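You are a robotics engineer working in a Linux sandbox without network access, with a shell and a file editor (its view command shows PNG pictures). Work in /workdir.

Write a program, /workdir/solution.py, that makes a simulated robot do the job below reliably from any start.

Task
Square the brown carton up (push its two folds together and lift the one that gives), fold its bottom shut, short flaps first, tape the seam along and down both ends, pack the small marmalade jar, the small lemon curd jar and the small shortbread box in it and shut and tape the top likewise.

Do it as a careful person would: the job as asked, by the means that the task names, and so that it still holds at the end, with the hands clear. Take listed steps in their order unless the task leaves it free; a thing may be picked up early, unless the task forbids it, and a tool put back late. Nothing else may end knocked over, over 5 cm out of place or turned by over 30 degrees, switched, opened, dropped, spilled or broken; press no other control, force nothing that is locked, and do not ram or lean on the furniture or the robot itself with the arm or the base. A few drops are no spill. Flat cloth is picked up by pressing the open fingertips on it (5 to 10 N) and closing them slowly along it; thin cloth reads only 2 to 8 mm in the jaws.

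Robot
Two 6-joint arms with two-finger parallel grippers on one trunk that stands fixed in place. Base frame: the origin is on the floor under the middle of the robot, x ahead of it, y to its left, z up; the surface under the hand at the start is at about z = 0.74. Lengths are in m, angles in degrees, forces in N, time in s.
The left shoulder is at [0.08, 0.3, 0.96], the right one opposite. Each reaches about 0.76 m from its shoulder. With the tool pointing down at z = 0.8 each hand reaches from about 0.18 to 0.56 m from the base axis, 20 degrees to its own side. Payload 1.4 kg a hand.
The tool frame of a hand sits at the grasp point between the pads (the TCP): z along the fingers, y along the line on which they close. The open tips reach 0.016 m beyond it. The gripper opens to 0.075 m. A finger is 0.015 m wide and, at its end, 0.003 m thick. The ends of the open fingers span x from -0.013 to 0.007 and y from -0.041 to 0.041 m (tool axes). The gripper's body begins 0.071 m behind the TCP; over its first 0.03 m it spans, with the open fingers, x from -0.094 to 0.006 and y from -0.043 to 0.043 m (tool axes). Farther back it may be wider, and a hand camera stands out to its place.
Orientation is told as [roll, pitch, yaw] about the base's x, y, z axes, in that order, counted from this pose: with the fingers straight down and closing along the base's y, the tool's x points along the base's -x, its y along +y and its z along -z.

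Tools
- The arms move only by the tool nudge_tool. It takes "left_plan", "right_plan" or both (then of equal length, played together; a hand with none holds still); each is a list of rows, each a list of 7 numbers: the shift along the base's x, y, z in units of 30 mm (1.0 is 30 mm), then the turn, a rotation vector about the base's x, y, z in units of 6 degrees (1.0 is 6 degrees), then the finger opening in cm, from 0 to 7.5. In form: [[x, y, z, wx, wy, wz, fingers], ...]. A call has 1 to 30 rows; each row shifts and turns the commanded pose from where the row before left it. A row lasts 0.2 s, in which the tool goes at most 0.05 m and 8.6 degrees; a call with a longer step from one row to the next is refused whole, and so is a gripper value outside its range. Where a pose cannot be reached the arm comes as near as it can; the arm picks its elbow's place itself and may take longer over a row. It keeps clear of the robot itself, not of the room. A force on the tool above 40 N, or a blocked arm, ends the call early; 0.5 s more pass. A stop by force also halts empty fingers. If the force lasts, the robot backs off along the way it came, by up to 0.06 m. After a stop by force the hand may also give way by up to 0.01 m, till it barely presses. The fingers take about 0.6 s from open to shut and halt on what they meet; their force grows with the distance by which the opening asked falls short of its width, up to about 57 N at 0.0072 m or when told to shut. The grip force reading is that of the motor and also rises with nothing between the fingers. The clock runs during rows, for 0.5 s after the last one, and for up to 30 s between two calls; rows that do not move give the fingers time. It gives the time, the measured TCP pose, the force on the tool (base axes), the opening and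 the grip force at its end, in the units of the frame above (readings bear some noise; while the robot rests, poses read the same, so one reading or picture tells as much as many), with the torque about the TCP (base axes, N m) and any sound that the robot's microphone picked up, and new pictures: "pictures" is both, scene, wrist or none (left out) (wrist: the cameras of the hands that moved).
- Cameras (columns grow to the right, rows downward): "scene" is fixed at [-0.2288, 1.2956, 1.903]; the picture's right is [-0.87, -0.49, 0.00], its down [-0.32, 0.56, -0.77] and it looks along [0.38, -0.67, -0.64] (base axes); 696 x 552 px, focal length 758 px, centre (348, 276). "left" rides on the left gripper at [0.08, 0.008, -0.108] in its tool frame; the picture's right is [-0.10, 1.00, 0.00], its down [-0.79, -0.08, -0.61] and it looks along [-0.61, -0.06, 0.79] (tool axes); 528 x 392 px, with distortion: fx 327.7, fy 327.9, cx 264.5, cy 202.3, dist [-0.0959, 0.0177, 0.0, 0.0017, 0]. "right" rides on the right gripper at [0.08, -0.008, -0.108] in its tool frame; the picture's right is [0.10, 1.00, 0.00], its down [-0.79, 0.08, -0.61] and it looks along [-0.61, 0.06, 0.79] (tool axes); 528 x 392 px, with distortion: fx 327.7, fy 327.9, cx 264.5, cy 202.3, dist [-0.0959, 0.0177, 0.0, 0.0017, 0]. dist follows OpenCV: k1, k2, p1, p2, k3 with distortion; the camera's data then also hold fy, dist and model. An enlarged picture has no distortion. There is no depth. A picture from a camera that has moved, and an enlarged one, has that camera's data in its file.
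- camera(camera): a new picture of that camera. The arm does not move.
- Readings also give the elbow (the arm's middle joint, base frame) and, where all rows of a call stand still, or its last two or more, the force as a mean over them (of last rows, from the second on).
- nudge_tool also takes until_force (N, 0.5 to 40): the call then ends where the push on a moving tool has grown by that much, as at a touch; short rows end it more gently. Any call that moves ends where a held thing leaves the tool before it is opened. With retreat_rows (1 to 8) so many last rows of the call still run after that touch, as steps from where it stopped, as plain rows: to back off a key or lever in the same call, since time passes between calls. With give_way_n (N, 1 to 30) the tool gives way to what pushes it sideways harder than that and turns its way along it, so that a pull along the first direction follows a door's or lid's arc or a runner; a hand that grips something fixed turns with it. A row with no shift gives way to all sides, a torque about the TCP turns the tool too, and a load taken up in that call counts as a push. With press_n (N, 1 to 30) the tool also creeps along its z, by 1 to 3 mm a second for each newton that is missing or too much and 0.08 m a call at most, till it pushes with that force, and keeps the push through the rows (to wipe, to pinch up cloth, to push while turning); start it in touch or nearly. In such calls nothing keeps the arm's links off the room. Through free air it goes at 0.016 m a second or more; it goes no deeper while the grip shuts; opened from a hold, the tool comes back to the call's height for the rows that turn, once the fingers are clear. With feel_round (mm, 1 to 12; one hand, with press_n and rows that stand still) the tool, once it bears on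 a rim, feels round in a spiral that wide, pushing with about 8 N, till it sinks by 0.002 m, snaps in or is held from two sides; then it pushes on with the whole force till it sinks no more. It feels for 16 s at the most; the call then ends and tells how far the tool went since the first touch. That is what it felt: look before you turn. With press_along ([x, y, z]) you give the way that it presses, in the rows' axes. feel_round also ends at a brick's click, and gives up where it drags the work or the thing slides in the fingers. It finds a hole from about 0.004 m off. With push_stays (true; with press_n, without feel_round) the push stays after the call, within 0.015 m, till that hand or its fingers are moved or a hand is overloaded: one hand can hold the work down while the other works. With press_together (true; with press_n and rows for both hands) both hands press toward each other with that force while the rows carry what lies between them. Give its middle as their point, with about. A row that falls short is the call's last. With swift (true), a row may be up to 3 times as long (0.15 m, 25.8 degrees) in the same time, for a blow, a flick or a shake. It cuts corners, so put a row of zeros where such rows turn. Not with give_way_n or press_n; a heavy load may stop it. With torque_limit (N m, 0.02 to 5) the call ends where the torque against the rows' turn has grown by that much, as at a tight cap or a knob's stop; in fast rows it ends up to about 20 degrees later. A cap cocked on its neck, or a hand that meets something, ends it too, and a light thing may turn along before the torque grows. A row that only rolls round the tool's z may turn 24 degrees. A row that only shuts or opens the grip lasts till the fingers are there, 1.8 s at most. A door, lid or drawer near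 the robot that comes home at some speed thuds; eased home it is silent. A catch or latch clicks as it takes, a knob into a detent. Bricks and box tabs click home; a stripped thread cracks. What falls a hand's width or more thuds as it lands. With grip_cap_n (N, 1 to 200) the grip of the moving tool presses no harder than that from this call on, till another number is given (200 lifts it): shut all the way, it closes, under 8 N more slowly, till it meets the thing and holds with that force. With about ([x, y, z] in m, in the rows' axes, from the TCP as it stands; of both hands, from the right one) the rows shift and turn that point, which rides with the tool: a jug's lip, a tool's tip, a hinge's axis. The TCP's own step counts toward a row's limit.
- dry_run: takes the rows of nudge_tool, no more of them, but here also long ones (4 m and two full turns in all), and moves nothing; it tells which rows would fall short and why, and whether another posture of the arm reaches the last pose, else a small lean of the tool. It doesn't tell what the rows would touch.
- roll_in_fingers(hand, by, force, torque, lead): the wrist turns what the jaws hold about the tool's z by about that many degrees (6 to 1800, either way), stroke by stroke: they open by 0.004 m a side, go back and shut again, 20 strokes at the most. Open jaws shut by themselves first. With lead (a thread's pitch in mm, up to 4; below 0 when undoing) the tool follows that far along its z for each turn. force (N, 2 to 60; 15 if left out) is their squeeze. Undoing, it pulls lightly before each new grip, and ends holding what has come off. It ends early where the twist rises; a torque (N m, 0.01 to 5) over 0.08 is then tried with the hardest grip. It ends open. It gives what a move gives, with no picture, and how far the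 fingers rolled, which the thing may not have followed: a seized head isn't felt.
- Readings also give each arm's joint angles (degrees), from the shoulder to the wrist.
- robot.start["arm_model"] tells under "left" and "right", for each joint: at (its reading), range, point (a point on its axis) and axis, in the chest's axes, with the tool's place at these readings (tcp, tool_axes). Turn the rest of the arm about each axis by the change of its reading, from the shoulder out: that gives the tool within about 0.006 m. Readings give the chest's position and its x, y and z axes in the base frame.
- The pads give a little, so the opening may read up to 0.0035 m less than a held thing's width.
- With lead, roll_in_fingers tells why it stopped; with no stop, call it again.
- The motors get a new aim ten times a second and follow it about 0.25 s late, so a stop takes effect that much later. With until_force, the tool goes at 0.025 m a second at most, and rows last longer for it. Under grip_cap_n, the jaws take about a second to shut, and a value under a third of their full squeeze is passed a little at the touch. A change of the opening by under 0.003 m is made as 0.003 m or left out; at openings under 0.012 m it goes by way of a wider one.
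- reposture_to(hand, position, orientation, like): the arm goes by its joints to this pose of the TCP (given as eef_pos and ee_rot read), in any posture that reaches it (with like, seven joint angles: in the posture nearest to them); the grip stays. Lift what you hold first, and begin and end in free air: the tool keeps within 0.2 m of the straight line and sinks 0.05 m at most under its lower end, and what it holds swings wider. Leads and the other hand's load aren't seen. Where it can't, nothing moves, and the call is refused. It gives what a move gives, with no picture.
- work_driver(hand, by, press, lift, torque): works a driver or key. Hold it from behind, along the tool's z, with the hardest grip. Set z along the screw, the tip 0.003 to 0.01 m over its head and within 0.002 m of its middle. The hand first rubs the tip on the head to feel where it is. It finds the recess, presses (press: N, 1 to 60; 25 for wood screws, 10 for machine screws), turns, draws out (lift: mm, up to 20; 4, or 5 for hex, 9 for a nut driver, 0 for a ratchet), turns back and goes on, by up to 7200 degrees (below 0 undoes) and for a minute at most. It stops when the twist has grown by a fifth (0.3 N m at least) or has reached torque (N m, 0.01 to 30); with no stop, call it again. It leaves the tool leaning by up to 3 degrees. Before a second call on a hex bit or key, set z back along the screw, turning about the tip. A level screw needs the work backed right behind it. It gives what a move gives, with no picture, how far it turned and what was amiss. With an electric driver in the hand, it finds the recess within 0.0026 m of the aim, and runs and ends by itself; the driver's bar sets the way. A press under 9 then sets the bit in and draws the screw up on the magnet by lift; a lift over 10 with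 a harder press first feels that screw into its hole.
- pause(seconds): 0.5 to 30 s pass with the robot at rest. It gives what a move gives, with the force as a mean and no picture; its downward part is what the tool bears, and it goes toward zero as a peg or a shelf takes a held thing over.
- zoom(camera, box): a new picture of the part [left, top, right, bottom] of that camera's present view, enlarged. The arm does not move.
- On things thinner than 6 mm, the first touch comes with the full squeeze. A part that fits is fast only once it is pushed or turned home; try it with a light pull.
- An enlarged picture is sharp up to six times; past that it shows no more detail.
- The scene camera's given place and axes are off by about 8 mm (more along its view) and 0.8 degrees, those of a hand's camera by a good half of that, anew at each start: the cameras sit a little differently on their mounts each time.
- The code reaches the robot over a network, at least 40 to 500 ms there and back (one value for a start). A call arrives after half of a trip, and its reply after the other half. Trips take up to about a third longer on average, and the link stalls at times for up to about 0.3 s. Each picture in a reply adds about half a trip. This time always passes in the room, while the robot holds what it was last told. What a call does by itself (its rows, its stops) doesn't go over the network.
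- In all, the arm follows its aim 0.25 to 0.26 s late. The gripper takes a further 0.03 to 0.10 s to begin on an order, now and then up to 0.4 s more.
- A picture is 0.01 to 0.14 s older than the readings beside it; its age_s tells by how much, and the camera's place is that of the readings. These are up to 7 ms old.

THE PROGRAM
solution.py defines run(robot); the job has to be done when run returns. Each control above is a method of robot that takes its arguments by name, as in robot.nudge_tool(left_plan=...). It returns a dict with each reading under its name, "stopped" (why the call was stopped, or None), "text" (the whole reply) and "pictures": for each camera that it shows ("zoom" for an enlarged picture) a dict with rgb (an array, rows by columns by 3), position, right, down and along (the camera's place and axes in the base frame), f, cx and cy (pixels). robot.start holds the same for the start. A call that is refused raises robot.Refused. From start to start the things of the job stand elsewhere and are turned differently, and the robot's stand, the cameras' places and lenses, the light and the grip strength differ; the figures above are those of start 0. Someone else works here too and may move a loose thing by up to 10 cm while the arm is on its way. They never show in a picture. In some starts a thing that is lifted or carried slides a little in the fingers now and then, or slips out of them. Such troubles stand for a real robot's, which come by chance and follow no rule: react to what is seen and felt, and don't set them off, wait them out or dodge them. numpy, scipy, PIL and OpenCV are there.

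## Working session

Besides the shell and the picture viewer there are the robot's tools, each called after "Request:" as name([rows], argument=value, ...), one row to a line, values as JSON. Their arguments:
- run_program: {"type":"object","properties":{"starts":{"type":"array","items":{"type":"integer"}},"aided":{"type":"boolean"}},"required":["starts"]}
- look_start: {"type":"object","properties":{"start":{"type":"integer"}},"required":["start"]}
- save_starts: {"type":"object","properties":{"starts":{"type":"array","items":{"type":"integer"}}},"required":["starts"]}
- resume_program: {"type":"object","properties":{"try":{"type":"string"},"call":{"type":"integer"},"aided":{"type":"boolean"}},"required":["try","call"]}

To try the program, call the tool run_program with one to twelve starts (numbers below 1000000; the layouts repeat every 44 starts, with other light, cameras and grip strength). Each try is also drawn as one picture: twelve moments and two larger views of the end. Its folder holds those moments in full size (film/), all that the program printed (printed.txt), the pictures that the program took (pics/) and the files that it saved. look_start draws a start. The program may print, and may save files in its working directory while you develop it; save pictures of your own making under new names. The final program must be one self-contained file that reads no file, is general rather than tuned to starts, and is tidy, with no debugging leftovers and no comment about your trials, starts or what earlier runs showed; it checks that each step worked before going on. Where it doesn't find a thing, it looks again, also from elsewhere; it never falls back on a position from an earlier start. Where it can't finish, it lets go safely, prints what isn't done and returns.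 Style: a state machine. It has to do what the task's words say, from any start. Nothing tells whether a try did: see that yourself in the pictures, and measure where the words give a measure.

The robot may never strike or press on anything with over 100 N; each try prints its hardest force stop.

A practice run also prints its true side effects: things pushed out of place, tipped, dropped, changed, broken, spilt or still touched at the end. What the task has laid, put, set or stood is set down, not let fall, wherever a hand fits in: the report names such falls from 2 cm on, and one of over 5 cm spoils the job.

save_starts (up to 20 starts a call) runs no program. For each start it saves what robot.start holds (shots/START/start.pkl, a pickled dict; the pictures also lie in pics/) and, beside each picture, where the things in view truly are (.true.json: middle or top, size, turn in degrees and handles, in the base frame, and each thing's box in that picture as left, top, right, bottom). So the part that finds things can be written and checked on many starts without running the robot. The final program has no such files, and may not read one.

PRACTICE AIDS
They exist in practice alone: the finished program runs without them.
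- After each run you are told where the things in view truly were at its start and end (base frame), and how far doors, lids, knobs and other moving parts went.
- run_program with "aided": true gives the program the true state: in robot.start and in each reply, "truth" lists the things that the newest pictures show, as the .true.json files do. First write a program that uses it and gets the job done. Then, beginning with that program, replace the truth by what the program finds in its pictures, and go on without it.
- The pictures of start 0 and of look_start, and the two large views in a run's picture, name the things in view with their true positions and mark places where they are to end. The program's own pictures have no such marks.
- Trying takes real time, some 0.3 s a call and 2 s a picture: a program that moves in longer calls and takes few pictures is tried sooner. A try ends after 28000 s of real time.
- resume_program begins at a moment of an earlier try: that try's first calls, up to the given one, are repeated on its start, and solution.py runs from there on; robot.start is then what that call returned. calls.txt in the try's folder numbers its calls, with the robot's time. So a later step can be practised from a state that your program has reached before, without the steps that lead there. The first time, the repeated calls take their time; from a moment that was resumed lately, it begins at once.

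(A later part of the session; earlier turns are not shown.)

```bash
cd /workdir; sed -n 292,340p fin/g_job.py; cat fin/f_bench.py
```

```text
        self.see_box()

    def fold_left(self):
        """With the right hand holding the carton, push it square and fold the left flap in."""
        box = self.box
        if not self.holding["right"]:
            self.hold_back_flap()
            self.see_box(["left"])
        frame = box.back_frame()
        if box.skew > 3:
            corner = tip(vec(-LONG - 0.002, -0.055, -0.022), rot(EX, 15) @ leaning(EX, 52))
            self.travel(grip=0, settle=0.003, left=frame @ shifted(corner, -EX * (0.025 + 2 * SHORT * sin(box.skew))))
            self.move(step=0.008, left=frame @ corner)
            self.move(step=0.02, left=placed(frame, [shifted(corner, -EX * 0.025), on_short_flap("left", 0, gap=0.02)]))
            self.settle(["left"], 0.003, 1)
        else:
            self.travel(grip=0, settle=0.003, left=frame @ on_short_flap("left", 0, gap=0.02)[0])
        box.place, box.skew = vec(*frame[:2, 3], box.place[2]), 0.0
        self.move(step=0.012, left=placed(frame, [on_short_flap("left", a, min(3, a / 7)) for a in (0, 15, 30, 45, 60, 75, 90, 100)]))
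        self.move(left=placed(frame, [on_short_flap("left", 75, gap=0.01), shifted(on_short_flap("left", 50, gap=0.02)[0], vec(-0.06, 0, 0.02))]))
        box.flaps["left"] = 53.0
        self.unpinch("right")
        self.see_box()
        if box.flaps["left"] < 35:
            raise Trouble("the left flap has not folded")

    def crease_left(self):
        """Squeeze the left flap right round against its wall, so that it springs back no further than level."""
        box, frame = self.box, self.box.frame()
        first = min(box.flaps["left"] - 3, 60)
        above, _, opening = creasing(first, aside=EZ * 0.03)
        self.travel(grip=opening, settle=0.003, left=frame @ above)
        self.move(step=0.012, left=placed(frame, [creasing(first), creasing(70, 2), *(creasing(angle, 3) for angle in (90, 105, 120, 135))]))
        self.move(step=0.004, rest=2, loose=True, left=placed(frame, [creasing(150, 1), creasing(160), creasing(172)]))
        self.move(step=0.02, loose=True, left=placed(frame, [*map(creasing, (150, 130, 105)), creasing(80, aside=EZ * 0.01), creasing(80, aside=vec(-0.02, 0, 0.045))]))
        box.flaps["left"] = 90.0
        self.see_box()
        if box.flaps["left"] < 75:
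            raise Trouble("the left flap springs back")

    def fold_right(self):
        """With the left hand holding the back flap, fold the right flap in and trap it under the back flap."""
        box = self.box
        frame, first = box.back_frame(), box.flaps["back"] if box.flaps["back"] > 12 else 0.0

        def held(angle, down=5.0):
            return pinching(-0.085, 0.05, 74, angle), -EZ * down

        T = frame @ held(first)[0]


# ---------------------------------------------------------------- the bench: what is where, looking, taking and setting down


class Bench(Mover):
    """The arms together with what is known of the table and the things on it."""

    def __init__(self, robot):
        super().__init__(robot)
        self.flat, self.leaflet, self.gun = flat_carton(), leaflet(), tape_gun()
        self.items = [shortbread(), jar("lemon curd jar", "curd", "yellow"), jar("marmalade jar", "marmalade", "orange")]
        self.edges, self.box, self.packed = None, None, []
        self.holding = dict.fromkeys(HANDS)

    def loose_things(self):
        things = [self.leaflet, self.gun, *self.items] + [self.flat] * (self.box is None)
        return [t for t in things if t.pose is not None and t not in self.packed and t not in self.holding.values()]

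    def obstacles(self, without=None):
        """The things on the table, and room for a wall beyond each of its sides."""
        blocks = [b for t in self.loose_things() + [self.box] if t not in (None, without) for b in t.blocks()]
        if self.edges is not None:
            right, left = self.edges[:, 1]
            blocks += [block(np.eye(4), (0.1, y - 0.2, 0), (1.2, y + 0.2, 2)) for y in (right - 0.23, left + 0.23)]
        return blocks

    def on_top(self, points, margin):
        return ((points[..., :2] > self.edges[0] + margin) & (points[..., :2] < self.edges[1] - margin)).all(-1)

    def room(self, hand, T, blocks, opening=0.075, margin=4):
        """The least gap between the arm, with its tool at T, and the trunk or the blocks; -1 where it cannot get there."""
        if joint_margin(hand, T) < margin:
            return -1.0
        centres, radii = arm_balls(hand, solve_arm(hand, T), opening)
        return (distance_to(TRUNK + blocks, centres) - radii).min()

    # Looking

    def view(self, hand):
        return View(self.arms[hand], self.arms[OTHER[hand]], self.robot.camera(camera=hand)["pictures"][hand])

    def vantage(self, hand, target, rises, other):
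        """A pose from which this hand's camera has a good view of the target, clear of the other arm's balls."""
        blocks = self.obstacles()
        for rise, distance, turn in itertools.product((*rises, 45, 35), (0.43, 0.39, 0.35), (0, -15, 15, -30, 30, -45)):
            T = gaze(target - lean(rot(EZ, turn * SIDE[hand]) @ outward(hand, target), 90 - rise) * distance, target)
            if self.room(hand, T, blocks, margin=6) > 0.03:
                balls = arm_balls(hand, solve_arm(hand, T), 0.075)
                if other is None or between_balls(balls, other).min() > 0.04:
                    return T, balls
        raise Trouble(f"the {hand} hand finds no place to look from")

    def look(self, target, hands=HANDS, rises=(45, 55)):
        goals, other = {}, self.arms[OTHER[hands[0]]].balls() if len(hands) == 1 else None
        for hand in sorted(hands, key=lambda h: target[1] * -SIDE[h]):
            goals[hand], other = self.vantage(hand, target, rises, other)
        if any(apart(T, self.goal(h))[0] > 0.02 or self.arms[h].grip < 7.5 for h, T in goals.items()):
            self.travel(grip=7.5, **goals)
        return [self.view(h) for h in hands]

    def survey_views(self, shift=0 * EZ):
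        views = []
        for pair in zip(SURVEY, SURVEY[::-1]):
            mirrored = [(vec(1, SIDE[h], 1), *entry) for h, entry in zip(HANDS, pair)]
            goals = {h: gaze((camera + shift) * m, vec(*target, TABLE + 0.02) * m, roll * m[1]) for h, (m, camera, target, roll) in zip(HANDS, mirrored)}
            try:
                self.travel(grip=7.5, **goals)
            except Trouble:
                continue
            views += [self.view(h) for h in HANDS]
        return views

    def find_table(self, views):
        for arm in self.arms.values():
            middle = GRID[60:120, 80:240] + EZ * TABLE
            hues = np.vstack([v.sample(v.hues(), middle)[v.sample(v.free, middle) > 0] for v in views if v.arm is arm])
            arm.tint = arm.tint + np.median(hues[np.abs(hues).max(1) < 0.15], 0)
        top = cv2.morphologyEx(np.uint8(from_above(views, "table", 0) > 0), cv2.MORPH_OPEN, np.ones((5, 5)))
        _, patches, sizes, _ = cv2.connectedComponentsWithStats(top)
        places = GRID[(sizes[patches, cv2.CC_STAT_AREA] > 2000) & (top > 0)]
        if len(places) < 6000:
            raise Trouble("the table is not seen")
        self.edges = np.percentile(places[:, :2], (0.4, 99.6), axis=0)

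    def search(self, thing, views, within=9.0):
        """Look for a thing in these pictures, on the table and away from the others. Tells whether it is there."""
        allowed = self.on_top(GRID, 0.1 if thing is self.leaflet else 0.04) & (distance_to(self.obstacles(thing), GRID + EZ * (TABLE + 0.005)) > 0.012)
        if thing.pose is not None:
            allowed &= norm(GRID - thing.pose[:3, 3] * LEVEL, axis=-1) < within
        T, share = thing.search(views, allowed, 42 if thing is self.leaflet else thing.period // 2)
        if share < thing.least_share or not self.on_top(T[:3, 3], 0.015):
            return False
        alike = [T @ pose(0 * EZ, rot(EZ, turn)) for turn in range(0, 360, thing.period)]
        thing.pose = T if thing.pose is None else min(alike, key=lambda U: apart(U, thing.pose)[1])
        return True

    def find(self, thing, views, hands):
        """Find a thing where it should be, else near there, else anywhere from other places."""
        T, share = thing.refine(views, thing.pose)
        if share > thing.least_share + 0.1 and apart(T, thing.pose)[0] < 0.025:
            thing.pose = T
        elif not (self.search(thing, self.look(thing.pose[:3, 3], hands, (65, 55)), 0.2) or self.search(thing, self.survey_views())):
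            raise Trouble(f"the {thing.name} is not seen")

    def orient_flat(self, views):
        """Tell the flat carton's ends apart by the dark slits between the flaps of its upper layer."""
        def darkness(T):
            patch = apply(T, [[(x, y, 0.011) for x in np.arange(-0.045, -0.014, 0.001)] for y in np.r_[-0.11:-0.05:0.004, 0.054:0.114:0.004]])
            lines = np.vstack([v.sample(v.rgb[..., 0], patch)[v.sample(v.free, patch).min(1) > 0] for v in views] + [np.ones((1, 31))])
            return (1 - lines.min(1) / np.median(lines, 1)).mean()

        self.flat.pose = max((self.flat.pose @ pose(0 * EZ, rot(EZ, turn)) for turn in (0, 180)), key=darkness)

    def see_flat(self):
        self.find(self.flat, self.look(self.flat.pose[:3, 3], rises=(50,)), HANDS)

    def see_box(self, hands=HANDS):
        """Find the squared carton with these hands' cameras; where it is not as expected, try other places and postures."""
        box = self.box
        expected = box.numbers()
        views = self.look(box.middle(), hands)
        score = box.match(views)
        if score[1] < 0.75 or norm(box.place[:2] - expected[:2]) > 0.04:
            views += self.look(box.middle(), hands, (60, 33))
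            found = []
            for box.lying, turn in itertools.product((box.lying, not box.lying), range(0, 360, 45)):
                numbers, score = fit(views, box.shape, expected + turn * np.eye(8)[2], (0.04, 0.04, 15, 0, 0, 0, 0, 0))
                found.append((score[0] * (1 - abs(wrap(numbers[2] - expected[2])) / 6000), box.lying, numbers))
            _, box.lying, numbers = max(found, key=lambda entry: entry[0])
            box.take(numbers)
            score = box.match(views)
        if score[1] < 0.6:
            box.take(expected)
            raise Trouble("the carton is not seen")
        return views

    # Taking and setting down

    def free_places(self, thing, blocks, turns, cost):
        """Poses in which the thing lies on the table clear of the blocks, the cheapest first."""
        x, y, turn = (a.ravel() for a in np.meshgrid(np.arange(0.2, 0.7, 0.02), np.arange(-0.1, 0.64, 0.02) * SIDE[thing.hand], turns))
        places = pose(np.column_stack([x, y, x * 0 + TABLE]), rot(EZ, turn))
        centres = thing.balls[:, :3] @ places[:, :3, :3].transpose(0, 2, 1) + places[:, None, :3, 3]
        fits = (self.on_top(centres, 0.03) & (centres[..., 0] > 0.21)).all(1)
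        fits[fits] = (distance_to(blocks, centres[fits]) - thing.balls[:, 3]).min(1) > 0.01
        return sorted(places[fits], key=cost)

    def takes(self, thing, grips, rolls=(0,)):
        """The ways to take a thing: the turn of its pose that is meant, the grip that it ends in, and that grip as it is first made."""
        hand, blocks, ways = thing.hand, self.obstacles(thing), []
        for roll, grip, turn in itertools.product(rolls, grips, range(0, 360, thing.period)):
            first = turned(grip, grip[:3, 3], EX, roll)
            T = thing.pose @ pose(0 * EZ, rot(EZ, turn)) @ first
            room = min(self.room(hand, U, blocks) for U in (T, self.hover(hand, T)))
            if room > 0.002:
                ways.append((abs(roll) + abs(grip[0, 2]) * 40 + abs(solve_arm(hand, T)[5]) / 9 + max(0, 0.02 - room) * 2000, turn, grip, first))
        return [way[1:] for way in sorted(ways, key=lambda way: way[0])]

    def hover(self, hand, T, distance=0.09):
        return eased(hand, shifted(T, unit(EZ - T[:3, 2]) * distance))

    def lift(self, thing, turn, grip, first):
        """Take a thing, after a last look at it from just above, and lift it off the table."""
        hand, arm, turn = thing.hand, self.arms[thing.hand], pose(0 * EZ, rot(EZ, turn))
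        self.travel(grip=7.5, **{hand: self.hover(hand, thing.pose @ turn @ first)})
        planned = thing.pose
        self.find(thing, [self.view(hand)], [hand])
        if apart(planned, thing.pose)[0] > 0.025 or abs(wrap(azimuth(planned[:3, 0]) - azimuth(thing.pose[:3, 0]))) > 12:
            raise Trouble(f"the {thing.name} has been moved")
        T = thing.pose @ turn @ first
        if apart(self.goal(hand), T)[0] > 0.12:
            self.travel(**{hand: self.hover(hand, T)})
        self.move(step=0.02, **{hand: [self.hover(hand, T, 0.035), T]})
        self.settle([hand], 0.0025)
        if abs(self.fingers(hand, 0, 200 if thing is self.gun else 30) - thing.width) > 0.0035:
            self.fingers(hand, 7.5)
            raise Trouble(f"the {thing.name} is not held right")
        self.holding[hand], self.grip_on = thing, grip
        balls = np.column_stack([apply(inv(grip), thing.balls[:, :3]), thing.balls[:, 3]])
        arm.carry([balls], thing.weight, apply(inv(grip), (-0.02 * (thing is self.gun), 0, 0.03)), apply(inv(grip), ROLLER * (thing is self.gun)))
        self.move(step=0.02, **{hand: eased(hand, shifted(T, EZ * 0.035))})

    def still_held(self, thing):
        return abs(self.width(thing.hand) - thing.width) < 0.006

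    def release(self, thing, opening=7.5):
        """Let the table or the carton take the weight, then open the fingers."""
        hand = thing.hand
        self.arms[hand].carry()
        self.move(loose=True, **{hand: (self.goal(hand), -EZ * 2)})
        self.fingers(hand, opening)
        self.holding[hand] = None

    def set_down(self, thing, place):
        hand, T = thing.hand, place @ self.grip_on
        self.travel(**{hand: eased(hand, shifted(T, EZ * 0.03))})
        thing.pose = place
        if not self.still_held(thing):
            raise Trouble(f"the {thing.name} has slipped")
        self.move(step=0.01, loose=True, **{hand: shifted(T, EZ * 0.002)})
        self.release(thing)
        self.move(loose=True, **{hand: self.hover(hand, T, 0.06)})

    def plan_shift(self, thing, grips, places, next_grip=None, rolls=(0,)):
        """A way to take a thing, with the first of the places that the hand can serve and where it can take it with the next grip."""
        hand, blocks, ways = thing.hand, self.obstacles(thing), self.takes(thing, grips, rolls)[:6]
        for place, way in itertools.product(places() if ways else (), ways):
            if all(self.room(hand, place @ grip, blocks, margin=7) > 0.012 for grip in (way[1], way[1] if next_grip is None else next_grip)):
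                return thing, way, place

    def shift(self, plans):
        """Carry out the first of the plans that came to something."""
        for thing, way, place in filter(None, plans):
            self.lift(thing, *way)
            return self.set_down(thing, place)
        raise Trouble("there is no room to move what has to be moved")
```

```bash
cd /workdir; cat fin/b_motion.py fin/dev.py
```

```text
# ---------------------------------------------------------------- moving the arms

JOINT_LAG = vec(0.4, 1.1, 1.0, 1.2, 1.4, 1.0)
JOINT_STIFFNESS = vec(80, 80, 80, 10, 10, 10)
JOINT_FLEX = vec(0, 0.035, 0.02, 0.3, 0, 0)
JOINT_PLAY = vec(0.2, 0.03, 0.02, 0.07, 0.22, 0.09)
CLEARANCE = 0.022


def read_pose(reply, hand):
    R = Rotation.from_euler("xyz", reply[hand + "_ee_rot"], degrees=True).as_matrix() @ DOWN
    return pose(reply[hand + "_eef_pos"], R)


def camera_pose(shot):
    return pose(shot["position"], Rotation.from_matrix(np.column_stack([shot["right"], shot["down"], shot["along"]])).as_matrix())


class Arm:
    """One arm: where it is wanted, what it was told, and how far each joint must be led against its friction and give."""

    def __init__(self, hand, start):
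        self.hand = hand
        self.grip = min(7.5, round(start[hand + "_gripper_width"] * 100, 1))
        self.bias, self.lag, self.way = np.zeros(6), JOINT_LAG.copy(), np.zeros(6)
        self.offset, self.mount_error, self.tint = np.zeros(6), np.eye(4), vec(-0.03, -0.1)
        self.mount = inv(read_pose(start, hand)) @ camera_pose(start["pictures"][hand])
        self.carry()
        self.forget(start)

    def carry(self, balls=(), weight=0.0, centre=0 * EZ, working_point=TIP * EZ):
        """Note what the hand holds, in the tool frame; with nothing given, it is empty."""
        self.held, self.load, self.load_point, self.push_point = balls, weight, centre, working_point

    def forget(self, reply):
        """Start afresh from where the arm stands."""
        self.told, self.goal = read_pose(reply, self.hand), self.place(reply)
        self.q = self.joints(self.goal)
        self.way, self.trim, self.run, self.push = np.zeros((4, 6))

    def joints(self, T):
        q = solve_arm(self.hand, T)
        if q is None:
            raise Trouble(f"the {self.hand} hand cannot reach {np.round(T[:3, 3], 3)}")
        return q

    def slack(self, q):
        """How far weight and play put the links from what the motors read."""
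        return JOINT_FLEX * weight_torque(self.hand, q) - JOINT_PLAY * self.way

    def place(self, reply):
        """Where the tool truly is at these readings."""
        q = self.joints(read_pose(reply, self.hand))
        return tool_pose(self.hand, q + self.offset + self.slack(q))

    def balls(self, q=None):
        return arm_balls(self.hand, self.q if q is None else q, self.grip / 100, self.held)

    def order(self):
        R, weight = self.goal[:3, :3], self.load * EZ
        wrench = self.push + np.r_[weight, np.cross(R @ self.push_point, self.push[:3]) + np.cross(R @ self.load_point, weight)]
        give = np.degrees(jacobian(self.hand, self.q).T @ wrench / JOINT_STIFFNESS)
        q = self.q - self.offset - self.slack(self.q) + self.bias + self.way * self.lag + self.trim + give
        return tool_pose(self.hand, np.clip(q, JOINT_RANGE[:, 0] + 0.5, JOINT_RANGE[:, 1] - 0.5))

    def head_for(self, T, push):
        """The order that brings the arm one step on, to T, pushing there with the given force."""
        q = self.joints(T)
        step = q - self.q
        self.run = np.where(self.run * step >= 0, self.run + step, step)
        flips = (np.abs(self.run) > 0.15) & (np.sign(self.run) != self.way)
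        self.way = np.where(flips, np.sign(self.run), self.way)
        self.trim[flips] = 0
        self.q, self.goal, self.push = q, T, push
        return self.order()

    def learn(self, T):
        """Take in how a move through free air ended."""
        short = np.clip(self.q - self.joints(T), -2, 2)
        went = np.abs(self.run) > 2.0
        self.bias += np.where(went, 0.35 * short, 0)
        self.lag = np.clip(self.lag + np.where(went, 0.25 * short * self.way, 0), 0.5 * JOINT_LAG, 1.8 * JOINT_LAG)

    def correct(self, T):
        """The order that takes up what is left between T and the goal."""
        short = np.clip(self.q - self.joints(T), -4, 4)
        off = np.abs(short) > 0.12
        back = off & (np.sign(short) != self.way)
        self.trim = np.where(back, 0, self.trim + np.where(off, short, 0))
        self.way = np.where(back, np.sign(short), self.way)
        self.run = np.where(back, 0, self.run)
        return self.order()


def between_balls(a, b):
    """For each of the balls a, its gap to the nearest of the balls b."""
    return (norm(a[0][..., None, :] - b[0][..., None, :, :], axis=-1) - b[1]).min(-1) - a[1]


def room_around(balls, blocks, other=None):
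    """For each ball, its gap to the table, the trunk, the blocks and the other arm's balls."""
    centres, radii = balls
    gaps = np.minimum(distance_to(TRUNK + blocks, centres), centres[..., 2] - TABLE) - radii
    return gaps if other is None else np.minimum(gaps, between_balls(balls, other) - 0.012)


def rows_between(hand, a, b):
    """Joint angles on the straight way from a to b, a row's travel apart."""
    T = tool_pose(hand, np.linspace(a, b, 7))
    n = max(1, math.ceil(6 * max(max(d / 0.04, turn / 7.6) for d, turn in map(apart, T, T[1:]))))
    return np.linspace(a, b, n + 1)[1:]


def route(arm, end, blocks, other):
    """Joint angles, row by row, that take the arm to `end` clear of the blocks and the other arm."""
    hand, ends = arm.hand, np.array([arm.q, end])
    at_ends = arm.balls(ends)
    room_at_ends = room_around(at_ends, blocks, other)
    nodes = list(ends)
    for T in tool_pose(hand, ends):
        back, aside = -T[:3, 2], EY * SIDE[hand]
        for shift in (EZ * 0.04, EZ * 0.09, EZ * 0.16, back * 0.05, back * 0.08 + EZ * 0.06, aside * 0.06, aside * 0.1 + EZ * 0.06):
            U = eased(hand, shifted(T, shift))
            nodes += [solve_arm(hand, U)] if joint_margin(hand, U) > 2 else []
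    dice = np.random.default_rng(0)
    spread = ends[0] + dice.random((40, 1)) * (end - ends[0]) + dice.normal(vec(-5, -8, -8, 0, 0, 0), vec(15, 12, 15, 20, 15, 25), (40, 6))
    nodes = np.vstack([nodes, np.clip(spread, JOINT_RANGE[:, 0] + vec(9, 9, 28, 6, 25, 6), JOINT_RANGE[:, 1] - vec(9, 9, 9, 6, 25, 6))])

    def clear(q, margin):
        balls = arm.balls(q)
        moved = norm(balls[0][:, None] - at_ends[0], axis=-1)
        needed = np.minimum(margin, (room_at_ends + moved * margin * 8 - 0.003).min(1))
        return (room_around(balls, blocks, other) >= needed).all(1)

    for margin in (CLEARANCE, CLEARANCE / 3):
        usable = clear(nodes, margin)
        cost = (norm((nodes[:, None] - nodes) * vec(1.5, 1.5, 1.3, 1, 1, 0.8), axis=-1) + 8) * np.outer(usable, usable)
        checked = set()
        for _ in range(150):
            before, path = dijkstra(cost, indices=1, return_predecessors=True)[1], [0]
            if before[0] < 0:
                break
            for _ in nodes:
                path += [before[path[-1]]] if path[-1] != 1 else []
            for a, b in set(zip(path, path[1:])) - checked:
                checked.add((a, b))
                if not clear(np.linspace(nodes[a], nodes[b], 3 + int(cost[a, b] / 3.5)), margin).all():
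                    cost[a, b] = cost[b, a] = 0
                    break
            else:
                return np.vstack([rows_between(hand, nodes[a], nodes[b]) for a, b in zip(path, path[1:])])
    raise Trouble(f"the {hand} hand finds no free way")


def placed(frame, path):
    """A station or a list of stations, given in a frame, in the base frame."""
    if isinstance(path, list):
        return [placed(frame, station) for station in path]
    if isinstance(path, tuple):
        return frame @ path[0], (np.reshape(path[1], (-1, 3)) @ frame[:3, :3].T).ravel(), *path[2:]
    return frame @ path


class Mover:
    """Both arms, moved along paths of tool poses in the base frame."""

    def __init__(self, robot):
        self.robot = robot
        self.last = robot.start
        self.heard = ""
        self.arms = {h: Arm(h, robot.start) for h in HANDS}

    def obstacles(self):
        return []

    def take(self, reply):
        self.last = reply
        self.heard += " ".join(re.findall(r"heard:.*", reply["text"]))
        return reply

    def at(self, hand):
        return self.arms[hand].place(self.last)

    def goal(self, hand):
        return self.arms[hand].goal

    def width(self, hand):
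        return self.last[hand + "_gripper_width"]

    def miss(self, hand):
        """How far the fingertips are from where they were sent."""
        return tip_of(self.at(hand)) - tip_of(self.goal(hand))

    def send(self, orders, loose=False, **options):
        """Play a list of orders (a pose and an opening each) for each hand. With `loose`, things may part from the fingers."""
        hands = list(orders)
        told, grips = {h: [self.arms[h].told] for h in hands}, {h: [None] for h in hands}
        for ends in zip(*orders.values()):
            starts = [told[h][-1] for h in hands]
            gaps = np.array([apart(A, B) for A, (B, _) in zip(starts, ends)])
            n = max(1, math.ceil((gaps / (0.048, 8.4)).max()))
            for h, A, (B, grip) in zip(hands, starts, ends):
                told[h] += [blend(A, B, (i + 1) / n) for i in range(n)]
                grips[h] += [grip] * n
        total = len(told[hands[0]]) - 1
        size = math.ceil(total / math.ceil(total / 30))

        def row(h, i):
            A, B = told[h][i], told[h][i + 1]
            return [float(x) for x in (*((B[:3, 3] - A[:3, 3]) / 0.03), *(rotvec(B[:3, :3] @ A[:3, :3].T) / 6), grips[h][i + 1])]

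        for a in range(0, total, size):
            b = min(total, a + size)
            reply = self.take(self.robot.nudge_tool(**{h + "_plan": [row(h, i) for i in range(a, b)] for h in hands}, **options))
            stop = reply["stopped"] or ("a row fell short" if "out of reach" in reply["text"] else "")
            if loose and "left the tool" in stop:
                stopped_in = re.search(r"row (\d+)", stop)
                at = min(total, a + int(stopped_in[1]) + 1) if stopped_in else b
                for h in hands:
                    self.arms[h].told = read_pose(reply, h)
                return self.send({h: list(zip(told[h][at:], grips[h][at:])) for h in hands}, at < total, **options)
            if stop:
                for h in hands:
                    self.arms[h].forget(reply)
                raise Trouble(stop.split(";")[0])
            for h in hands:
                self.arms[h].told = told[h][b]

    def move(self, step=0.03, deg=5.5, grip=None, rest=0, loose=False, **paths):
        """Move hands in step through their lists of stations: a pose, or a pose with a force to push with and an opening."""
        paths = {h: p if isinstance(p, list) else [p] for h, p in paths.items()}
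        steps = {h: [(self.goal(h), self.arms[h].push, self.arms[h].grip if grip is None else grip)] for h in paths}
        for i in range(max(map(len, paths.values()))):
            legs = {}
            for h, p in paths.items():
                end = p[min(i, len(p) - 1)]
                end = end if isinstance(end, tuple) else (end,)
                T, push, opening = *end, *(None, 0 * EZ, steps[h][-1][2])[len(end):]
                legs[h] = (*steps[h][-1], T, np.r_[push, 0, 0, 0][:6], opening)
            sizes = np.array([(*apart(A, B), norm(g - f)) for A, f, _, B, g, _ in legs.values()])
            n = max(1, math.ceil((sizes / (step, deg, 3.0)).max() - 1e-6))
            for h, (A, f, a, B, g, b) in legs.items():
                steps[h] += [(blend(A, B, t), f + t * (g - f), round(a + t * (b - a), 2)) for t in np.arange(1, n + 1) / n]
        for h in paths:
            for T, _, _ in steps[h]:
                self.arms[h].joints(T)
        for h in paths:
            self.arms[h].grip = steps[h][-1][2]
        self.send({h: [(self.arms[h].head_for(T, f), g) for T, f, g in p[1:] + p[-1:] * rest] for h, p in steps.items()}, loose)

    def travel(self, grip=None, settle=None, **goals):
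        """Take one hand or both through free air to these poses, round whatever is in the way."""
        blocks, ends = self.obstacles(), {h: self.arms[h].joints(T) for h, T in goals.items()}
        wanted = {h: self.arms[h].grip if grip is None else grip for h in goals}
        for h in goals:
            self.arms[h].grip = max(self.arms[h].grip, wanted[h])
        for order in itertools.permutations(goals):
            stands, ways = {h: self.arms[h].q for h in HANDS}, {}
            try:
                for h in order:
                    ways[h] = route(self.arms[h], ends[h], blocks, self.arms[OTHER[h]].balls(stands[OTHER[h]]))
                    stands[h] = ends[h]
                break
            except Trouble:
                continue
        else:
            raise Trouble(f"the {' or '.join(goals)} hand finds no free way")
        turns = [[h] for h in order]
        if len(order) == 2:
            rows = np.arange(max(map(len, ways.values())))
            if between_balls(*(self.arms[h].balls(ways[h][np.minimum(rows, len(ways[h]) - 1)]) for h in HANDS)).min() > 0.035:
                turns = [order]
        for hands in turns:
            self.move(step=0.06, deg=11, **{h: [(T, 0 * EZ, wanted[h]) for T in tool_pose(h, ways[h])] for h in hands})
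            for h in hands:
                self.arms[h].learn(self.at(h))
        if settle:
            self.settle(goals, settle)

    def settle(self, hands, within=0.003, tries=2):
        """Take up the last millimetres of a move in free air."""
        for _ in range(tries):
            off = [h for h in hands if norm(self.miss(h)) > within or apart(self.at(h), self.goal(h))[1] > 1.5]
            if off:
                self.send({h: [(self.arms[h].correct(self.at(h)), self.arms[h].grip)] for h in off})

    def fingers(self, hand, opening, force=200):
        self.arms[hand].grip = opening
        self.send({hand: [(self.arms[hand].told, opening)] * 3}, True, grip_cap_n=force)
        return self.width(hand)

# ---- dev only
import json, pickle, faulthandler, time, glob, sys, traceback, copy, os
np.set_printoptions(precision=3, suppress=True, linewidth=200)
_t0 = time.time(); _log = open("log.txt", "w"); cv2.setNumThreads(1)
def log(*a):
    _log.write(" ".join(str(x) for x in a) + "\n"); _log.flush()
def save(name, obj): pickle.dump(obj, open(name + ".pkl", "wb"))
def mm(v): return np.round(np.asarray(v) * 1000).astype(int).tolist()
LIMIT, MAX_TROUBLE, UNTIL, RESUME, VERBOSE = 3600, 2, None, None, False
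def _reg(cls): sys.modules.setdefault("sol", type(sys)("sol")); setattr(sys.modules["sol"], cls.__name__, cls); cls.__module__ = "sol"
for _c in (Arm, Thing, Box, View): _reg(_c)
class Counting:
    def __init__(s, robot): s.r, s.calls, s.start, s.Refused = robot, 0, robot.start, robot.Refused
    def __getattr__(s, k):
        f = getattr(s.r, k)
        def g(*a, **kw):
            s.calls += 1
            r = f(*a, **kw); s.on(r)
            return r
        return g
def _who():
    f = sys._getframe(2); out = []
    for _ in range(9):
        if f is None: break
        if f.f_code.co_name not in ("send", "move", "run", "<dictcomp>", "<listcomp>", "roll"): out.append(f"{f.f_code.co_name}:{f.f_lineno}")
        f = f.f_back
    return "<".join(out[:2])
class Stop(BaseException): pass
class Dev(Job):
    k = 0; cur = None; nview = 0
    def __init__(s, robot):
        s.truth = {}; s.shots = []; s.fresh = set(); super().__init__(robot); robot.on = s.on
    def on(s, reply):
        for t in reply.get("truth") or []:
            n = t["name"].replace("brown ", "").replace("small ", ""); s.truth[n] = t; s.fresh.add(n)
    def send(s, orders, *a, **k):
        s.fresh = set()
        try: super().send(orders, *a, **k)
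        finally:
            r = s.last; heard = re.findall(r"heard:.*", r["text"])
            log(f"   c{s.robot.calls} t{r['clock']:.0f}", _who(), *[f"{h[0].upper()}{mm(s.miss(h))} a{apart(s.at(h), s.goal(h))[1]:.0f} f{np.round(r[h + '_ft_force']).astype(int).tolist()} w{s.width(h) * 1000:.0f}" for h in orders], *heard, r["stopped"] or "")
    def view(s, hand):
        v = super().view(hand); v.n = s.robot.calls; s.shots.append((v.n, hand, v.pose, v.lens, v.q, np.packbits(v.free), v.arm.tint))
        return v
    def true_box(s):
        T = s.truth
        if "carton" not in T: return "no truth"
        c, b = vec(*T["carton"]["centre"]), vec(*T.get("carton back wall", T["carton"])["centre"]); m = (b + c) / 2
        end = "bottom" if s.box is None or s.box.depth == TALL else "top"
        fl = {n[0]: T[k]["now"] for n in ("left", "right", "front", "back") for k in [f"carton {n} {end} flap"] if k in T and k in s.fresh}
        return f"true M{mm(m)} yaw {T['carton']['yaw']} tilt {T['carton'].get('tilt')} wall {T.get('carton left wall', {}).get('now')} {fl}" + ("" if {"carton", "carton back wall"} <= s.fresh else " STALE")
    def see_box(s, hands=HANDS):
        b = s.box; e = b.numbers(); t = time.time(); match = Box.match; scores = []
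        def m(bb, v): r = match(bb, v); scores.append(round(r[1], 2)); return r
        Box.match = m
        try: v = super().see_box(hands); s.box_views = [x.n for x in v]; return v
        finally:
            Box.match = match
            log(f"  BOX c{s.robot.calls} exp{mm(e[:2])}{e[2:].round().astype(int).tolist()} est{mm(b.place[:2])}{b.numbers()[2:].round().astype(int).tolist()} {'lying' if b.lying else ''} sc{scores} {time.time() - t:.0f}s |", s.true_box())
            save(f"box_{s.robot.calls}", dict(exp=e, box=b, truth=s.truth))
    def find(s, thing, views, hands):
        was = thing.pose
        try: super().find(thing, views, hands)
        finally:
            t = s.truth.get({"tape gun": "red tape gun"}.get(thing.name, thing.name), {})
            log(f"  FIND c{s.robot.calls}", thing.name, mm(was[:2, 3]), "->", mm(thing.pose[:2, 3]), round(azimuth(thing.pose[:3, 0])), "share", round(thing.refine(views, thing.pose)[1], 2), "| true", mm(t.get("centre", [0])), t.get("yaw"), t.get("tilt"))
    def next_state(s):
        st = super().next_state(); name = st and st.__name__
        state = {k: v for k, v in s.__dict__.items() if k not in ("robot", "last", "shots")}
        save(f"st_{s.robot.calls}", state); save("shots", s.shots)
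        log(f"== c{s.robot.calls} t{s.last['clock']:.0f} real{time.time() - _t0:.0f}", name)
        s.cur = name
        if UNTIL and UNTIL(s, name): raise Stop
        return st
    def let_go(s):
        if sys.exc_info()[0]:
            log("!! TROUBLE", s.cur, sys.exc_info()[1], [f"{f.name}:{f.lineno}" for f in traceback.extract_tb(sys.exc_info()[2])][1:5])
            if sum(s.setbacks.values()) - s.before >= MAX_TROUBLE: raise Stop
        super().let_go()
def run(robot):
    faulthandler.dump_traceback_later(LIMIT, exit=True)
    J = Dev(Counting(robot))
    if RESUME:
        J.__dict__.update(pickle.load(open(f"/workdir/runs/{RESUME[0]}/st_{RESUME[1]}.pkl", "rb"))); J.robot.calls = RESUME[1]
    J.before = sum(J.setbacks.values())
    try: J.run()
    except Stop: print("stopped in", J.cur)
    except Exception: log(traceback.format_exc()); print(traceback.format_exc()[-600:])
    save("shots", J.shots); log("== end", round(time.time() - _t0))
```

```bash
cd /workdir; cat fin/e_box.py; cat fin/d_things.py
```

```text
# ---------------------------------------------------------------- the squared carton

LONG, SHORT, FLAP = 0.102, 0.072, 0.071
TALL, LOW = 0.162, 0.0945
INWARD = {"left": EX, "right": -EX, "front": EY, "back": -EY}


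class Box:
    """The squared carton. Its frame has x along the seam, z out of the end being worked on, and its origin between that end's hinges.

    It is TALL while it stands on its unfolded top flaps and LOW once its bottom is shut. Lying, it has its back wall uppermost.
    """

    def __init__(self, place, depth, lying, skew=0.0):
        self.place, self.depth, self.lying, self.skew = vec(*place), depth, lying, skew
        self.flaps = dict.fromkeys(INWARD, 0.0)
        self.taped = {"left": False, "right": False}

    def numbers(self):
        return vec(*self.place, self.skew, *self.flaps.values())

    def take(self, numbers):
        self.place, self.skew, self.flaps = numbers[:3], numbers[3], dict(zip(INWARD, numbers[4:]))

    def swap_ends(self):
        """Count the left end as the right one, and the front as the back."""
        self.take(self.numbers()[[0, 1, 2, 3, 5, 4, 7, 6]] + 180 * np.eye(8)[2])
        self.taped = dict(zip(("right", "left"), (self.taped["left"], self.taped["right"])))

    def frame(self, place=None, skew=None):
        ground, skew = on_table(*(self.place if place is None else place)), self.skew if skew is None else skew
        return ground @ (pose(EZ * (0.002 + SHORT * cos(skew)), rot(EX, 90)) if self.lying else pose(EZ * self.depth))

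    def back_frame(self):
        """The frame that it would have if it were pushed square with its back wall held."""
        return self.frame() @ pose(SHORT * vec(sin(self.skew), cos(self.skew) - 1, 0))

    def middle(self):
        return apply(self.frame(), EZ * (0.03 - self.depth / 2))

    def shape(self, numbers):
        """The outer faces of each wall and its flap."""
        T, length, width = self.frame(numbers[:3], numbers[3]), EX * (LONG + 0.002), heading(90 - numbers[3]) * (SHORT + 0.002)
        faces = []
        for middle, half, sunk, angle in zip((-length, length, -width, width), (-width, width, length, -length), (0.004, 0.004, 0, 0), numbers[4:]):
            hinge = np.array([middle - half, middle + half]) - EZ * sunk
            flap = FLAP * (unit(vec(-half[1], half[0], 0)) * sin(angle) + EZ * cos(angle))
            faces += [np.vstack([hinge, hinge - EZ * (self.depth - sunk)]), np.vstack([hinge, hinge + flap])]
        return [(apply(T, face), "card") for face in faces]

    def blocks(self):
        half = vec(LONG + 0.002 + SHORT * abs(sin(self.skew)), SHORT + 0.002, 0)
        blocks = [block(self.frame(), -half - EZ * self.depth, half)]
        for (a, b, c, _), _ in self.shape(self.numbers())[1::2]:
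            blocks.append(block(pose(a, aim(c - a, b - a)), (0, -0.003, 0), (norm(b - a), 0.003, FLAP)))
        return blocks

    def match(self, views):
        """Bring its place, skew and flaps into line with the pictures. Gives the score and the share that fits."""
        numbers, _ = fit(views, self.shape, self.numbers(), (0.025, 0.025, 10, 0, 0, 0, 0, 0))
        if not self.lying:
            for i, expected in zip(range(4, 8), self.flaps.values()):
                trials = [np.where(np.arange(8) == i, angle, numbers) for angle in (expected, *range(-20, 101, 8))]
                numbers = max(trials, key=lambda trial: agreement(views, self.shape(trial))[0] - 1.5 * abs(trial[i] - expected))
        numbers, score = fit(views, self.shape, numbers, (0.008, 0.008, 4, 5, 6, 6, 6, 6))
        self.take(numbers)
        return score


# ---------------------------------------------------------------- how the hands meet the carton, in its frame


def pushing(side, angle):
    """The direction in which a flap, folded by this angle, is pushed further."""
    return INWARD[side] * cos(angle) - EZ * sin(angle)


def on_flap(side, along, radius, angle, gap):
    """A point on a folded flap: so far along its hinge, so far from it, and so far off its outer face."""
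    hinge = -INWARD[side] * vec(LONG, SHORT, 0) - EZ * 0.004 * abs(INWARD[side][0])
    return hinge + along + radius * pushing(side, angle - 90) - gap * pushing(side, angle)


def pinching(along, radius, slant, angle):
    """The pinch on the back flap, folded by this angle, for the hand on whose side the place `along` lies."""
    return pose(on_flap("back", EX * along, radius, angle, 0), rot(EX, angle) @ leaning(-np.sign(along) * EX, slant))


def on_short_flap(hand, angle, force=0.0, gap=0.0):
    """Shut fingertips on the short flap on this hand's side. The left ones push near the back wall, which the right hand holds."""
    s, early = SIDE[hand], np.interp(angle, (55, 105), (1, 0))
    along = EY * (0.005 * early + (0.045 if hand == "left" else -0.005))
    R = rot(EX, 5 + 5 * early) @ leaning(s * heading(s * (12 + 8 * early)), np.interp(angle, (0, 90, 138), (52, 46, 31)))
    return tip(on_flap(hand, along, 0.058, angle, 0.006 + gap), R), force * pushing(hand, angle)


def creasing(angle, force=0.0, aside=0 * EZ):
    """One fingertip on the left flap and the other outside the left wall, so that the flap can be squeezed right round."""
    p = on_flap("left", -0.04 * EY, np.interp(angle, (110, 150), (0.048, 0.044)), angle, 0.003)
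    opening = p[0] + LONG + np.interp(angle, (100, 135, 165), (0.014, 0.008, 0.002))
    return tip(p - EX * opening / 2 + aside, leaning(EY, 3)), -EZ * force, round(opening * 100, 2)


def on_front_flap(angle, force=0.0, gap=0.0):
    return tip(on_flap("front", 0.01 * EX, 0.055, angle, 0.006 + gap), leaning(heading(150), 50)), force * pushing("front", angle)


def across_seam(angle, roll=0.0, slant=52.0, gap=0.0):
    """One fingertip on the back flap; with that flap down, the other lies on the front flap."""
    R = rot(EX, roll) @ leaning(EX, slant)
    return tip(on_flap("back", -0.062 * EX, 0.05, angle, 0.0035 + gap) - R[:, 1] * 0.0245, R)


def round_corner(hand, bearing, diagonal, height, gap):
    """Open fingertips on both sides of an upright corner, about the carton's foot, with the left hand at this bearing."""
    s = SIDE[hand]
    own, mirror = 90 + s * (bearing - 90), vec(1, s, 1)
    swing = np.interp(own, (43, 65, 90, 137), (30, 12, 0, -20))
    p = heading(own + s * diagonal) * 0.1277 + heading(own) * gap - heading(own - swing) * 0.03
    return tip(p * mirror + EZ * height, leaning(-heading(own + swing) * mirror, 41))


def on_end_corner(hand, angle, gap=0.0, back=0.0):
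    """Open fingertips on both sides of a front corner of the tall carton, about its foot, when it has rolled away by this angle."""
    inward = SIDE[hand] * EX
    p = inward * (0.0204 - LONG - 0.002 - gap) + EY * (0.014 - SHORT - back) + EZ * 0.035
    T = tip(p, leaning(0.68 * EY + 0.733 * inward, np.interp(angle, (0, 90), (50, 100))))
    return shifted(turned(T, 0 * EZ, EX, -angle), EZ * (0.082 * cos(angle) + 0.074 * sin(angle) + 0.005 * sin(2 * angle)))


ROLLER = vec(0.1415, -0.0505, 0.029)
CARRYING_GRIPS = [pose(vec(-0.08, -0.016, 0.029), leaning(EX, pitch)) for pitch in (0, 12, 24)]
TAPING_GRIP = pose(vec(-0.045, -0.016, 0.029), leaning(-EX, 0))


def taping(run, height, slant, ahead=0.0, down=0.0):
    """The gun's roller `run` past the seam's middle on its way to the left end, so high over the top, and the forces that it pushes with."""
    x = lean(EX, slant)
    R = np.column_stack([x, np.cross(-EY, x), -EY])
    return pose(vec(-run, 0, 0.002 + height) - R @ ROLLER, R) @ TAPING_GRIP, -EX * ahead - EZ * down


def item_grip(thing, pitch):
    return pose(EZ * (0.054 if thing.period < 90 else 0.036), leaning(-EX, pitch))


def packing_way(thing, packed_jars):
    """The poses of a thing, about the carton's foot, from above it to its place inside. The left third stays free for the left flap."""
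    if thing.period > 90:
        stations = ((0.025, 0, 0.186, 0), (0.025, 0, 0.12, 0), (0.025, 0.005, 0.03, 0), (0.035, 0.034, 0.013, 10))
        return [pose(vec(*p), rot(EX, roll)) for *p, roll in stations]
    end = (0.066, 0.012)[packed_jars]
    way_in = min(0, end - 0.035)
    stations = ((way_in, -0.015, 0.186, 0), (way_in, -0.015, 0.11, 0), (way_in, -0.04, 0.085, 0), (way_in, -0.04, 0.022, 0),
                (end, -0.04, 0.02, -12), (end, -0.04, 0.013, -12))
    return [pose(vec(*p), rot(EY, roll) @ rot(EZ, -90)) for *p, roll in stations]


# ---------------------------------------------------------------- finding things

CELL = 0.005
GRID = np.stack(np.meshgrid(np.arange(0.0, 1.0, CELL), np.arange(-0.8, 0.8, CELL), [0.0], indexing="ij"), -1)[:, :, 0]


def cuboid(low, high):
    return np.array(list(itertools.product(*zip(low, high))), float)


def drum(x, y, radius, low, high):
    return np.array([vec(x, y, z) + radius * heading(a) for a in range(0, 360, 20) for z in (low, high)])


def outline(pixels):
    return cv2.convexHull(np.int32(np.round(pixels * 8)))


def agreement(views, parts):
    """How well the pictures bear out convex parts (corners and a colour each): a score, and the share of them that fits."""
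    score = fitting = seen = 0
    middles = np.array([corners.mean(0) for corners, _ in parts])
    for view in views:
        pixels = [view.project(corners) for corners, _ in parts]
        low = np.maximum(np.vstack(pixels).min(0) - 2, 0).astype(int)
        high = np.minimum(np.vstack(pixels).max(0) + 3, view.free.shape[::-1]).astype(int)
        if (high - low).min() < 3:
            continue
        window, drawn = np.s_[low[1]:high[1], low[0]:high[0]], np.zeros((high - low)[::-1], np.uint8)
        for i in np.argsort(-norm(middles - view.pose[:3, 3], axis=1)).tolist():
            cv2.fillConvexPoly(drawn, outline(pixels[i] - low), i + 1, shift=3)
        for colour in {colour for _, colour in parts}:
            inside = cv2.LUT(drawn, np.uint8([0] + [c == colour for _, c in parts] + [0] * (255 - len(parts)))) & view.free[window]
            count = cv2.countNonZero(inside)
            fitting, seen = fitting + count * cv2.mean(view.evidence(colour)[window], inside)[0], seen + count
        border = cv2.morphologyEx(drawn, cv2.MORPH_GRADIENT, np.uint8([[0, 1, 0], [1, 1, 1], [0, 1, 0]]))
        score += cv2.countNonZero(border) * cv2.mean(view.evidence("edge")[window], border)[0]
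    return score + fitting, fitting / (seen + 100)


def fit(views, shape, guess, steps):
    """The numbers, from `guess` on, for which the pictures best bear out shape(numbers), and how well they do."""
    best, found = agreement(views, shape(guess)), np.array(guess, float)
    moves = [d * sign for d in np.diag(steps) if d.any() for sign in (1, -1)]
    for scale in (1, 0.5, 0.25, 0.12, 0.06):
        for _ in range(12):
            before = found
            for d in moves + [None]:
                trial = 2 * found - before if d is None else found + scale * d
                score = agreement(views, shape(trial))
                if score[0] > best[0]:
                    best, found = score, trial
            if found is before:
                break
    return found, best


def from_above(views, colour, height):
    """A map of the table: how much the pictures speak for a colour at this height over each place."""
    points = GRID + EZ * (TABLE + height)
    return sum(v.sample(v.evidence(colour), points) for v in views) / (sum(v.sample(v.free, points) for v in views) + 0.3)


class Thing:
    """A rigid thing: its coloured parts, its bulk, the turn after which it looks the same and, once it is found, its pose."""

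    def __init__(self, name, parts, bulk, period, least_share, hand=None, width=0.0, weight=0.0):
        self.name, self.parts, self.bulk, self.period, self.least_share = name, parts, bulk, period, least_share
        self.hand, self.width, self.weight = hand, width, weight
        self.pose, self.balls = None, []
        for low, high in np.array(bulk, float):
            counts = np.ceil((high - low) / 0.04)
            cell = (high - low) / counts
            self.balls += [(*(low + (index + vec(0.5, 0.5, 0.5)) * cell), 0.36 * norm(cell)) for index in np.ndindex(*counts.astype(int))]
        self.balls = np.array(self.balls)

    def blocks(self, T=None):
        return [block(self.pose if T is None else T, low, high) for low, high in self.bulk]

    def refine(self, views, T):
        """The pose near T that the pictures bear out best, and the share of the thing that fits there."""
        def moved(change):
            return shifted(T, vec(*change[:2], 0)) @ pose(0 * EZ, rot(EZ, change[2]))

        corners = apply(T, np.vstack([corners for corners, _ in self.parts]))[None]
        best = sorted(views, key=lambda v: -v.sample(v.free, corners).mean() / apart(v.pose, T)[0])[:6]
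        steps = (0.012, 0.012, 6 if self.period > 90 else 0)
        change, score = fit(best, lambda c: [(apply(moved(c), corners), colour) for corners, colour in self.parts], (0, 0, 0), steps)
        return moved(change), score[1]

    def search(self, views, allowed, most_turn):
        """The likeliest pose with its middle in the allowed part of the map, and the share of the thing that fits there."""
        maps, best = [from_above(views, colour, corners[:, 2].max()) for corners, colour in self.parts], (-np.inf,)
        for turn in range(-most_turn, most_turn, 6) if self.period > 90 else [0]:
            drawn = np.zeros((111, 111), np.uint8)
            for i, (corners, _) in enumerate(self.parts):
                cv2.fillConvexPoly(drawn, outline((corners @ rot(EZ, turn).T)[:, 1::-1] / CELL + 55), i + 1, shift=3)
            around = np.float32(cv2.dilate(drawn, np.ones((9, 9))) > 0) - (cv2.dilate(drawn, np.ones((5, 5))) > 0)
            score = sum(cv2.filter2D(m, -1, np.float32(drawn == i + 1)) for i, m in enumerate(maps))
            score = np.where(allowed, score - 0.5 * cv2.filter2D(np.maximum(maps[-1], 0), -1, around), -np.inf)
            best = max(best, (score.max(), *GRID.reshape(-1, 3)[score.argmax(), :2], turn))
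        return self.refine(views, on_table(*best[1:]))


def jar(name, filling, lid):
    parts = [(drum(0, 0, 0.024, 0.003, 0.04), filling), (drum(0, 0, 0.0205, 0.05, 0.062), lid)]
    return Thing(name, parts, [((-0.024, -0.024, 0), (0.024, 0.024, 0.062))], 30, 0.1, "left", 0.041, 1.2)


def shortbread():
    low, high = (-0.055, -0.025, 0), (0.055, 0.025, 0.04)
    parts = [(cuboid(low, high), "green"), (cuboid((*low[:2], 0.04), high), "printed green")]
    return Thing("shortbread box", parts, [(low, high)], 180, 0.1, "right", 0.049, 1.0)


def tape_gun():
    """Its x runs from the handle to the roller."""
    parts = [(cuboid((-0.1535, -0.028, 0.013), (-0.025, -0.004, 0.045)), "red"), (drum(0.0365, 0.0095, 0.053, 0.005, 0.053), "amber"),
             (drum(0.0365, 0.0095, 0.036, 0.053, 0.055), "red")]
    bulk = [((-0.154, -0.03, 0.01), (-0.02, -0.002, 0.047)), ((-0.017, -0.045, 0), (0.09, 0.063, 0.058)), ((0.09, -0.063, 0), (0.154, -0.01, 0.058))]
    return Thing("tape gun", parts, bulk, 360, 0.45, "right", 0.022, 4.5)


def flat_carton():
    """Its x runs from the fold under the short wall to the fold under the long one."""
    low, high = (-0.172, -0.1165, 0), (0.172, 0.1165, 0.011)
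    return Thing("carton", [(cuboid(low, high), "card")], [(low, high)], 180, 0.6)


def leaflet():
    """It is known by the line where its foot meets the table; its x points the way it leans."""
    parts = [(cuboid((-0.025, -0.23, 0), (0, 0.23, 0)), "table"), (cuboid((0, -0.21, 0), (0.025, 0.21, 0)), "no table")]
    parts += [(cuboid((0, 0.212 * s, 0), (0.012, 0.23 * s, 0)), "table") for s in (1, -1)]
    return Thing("leaflet", parts, [((0.6 * z, -0.215, z), (0.2, 0.215, z + 0.03)) for z in np.arange(0, 0.27, 0.03)], 360, 0.3)
```

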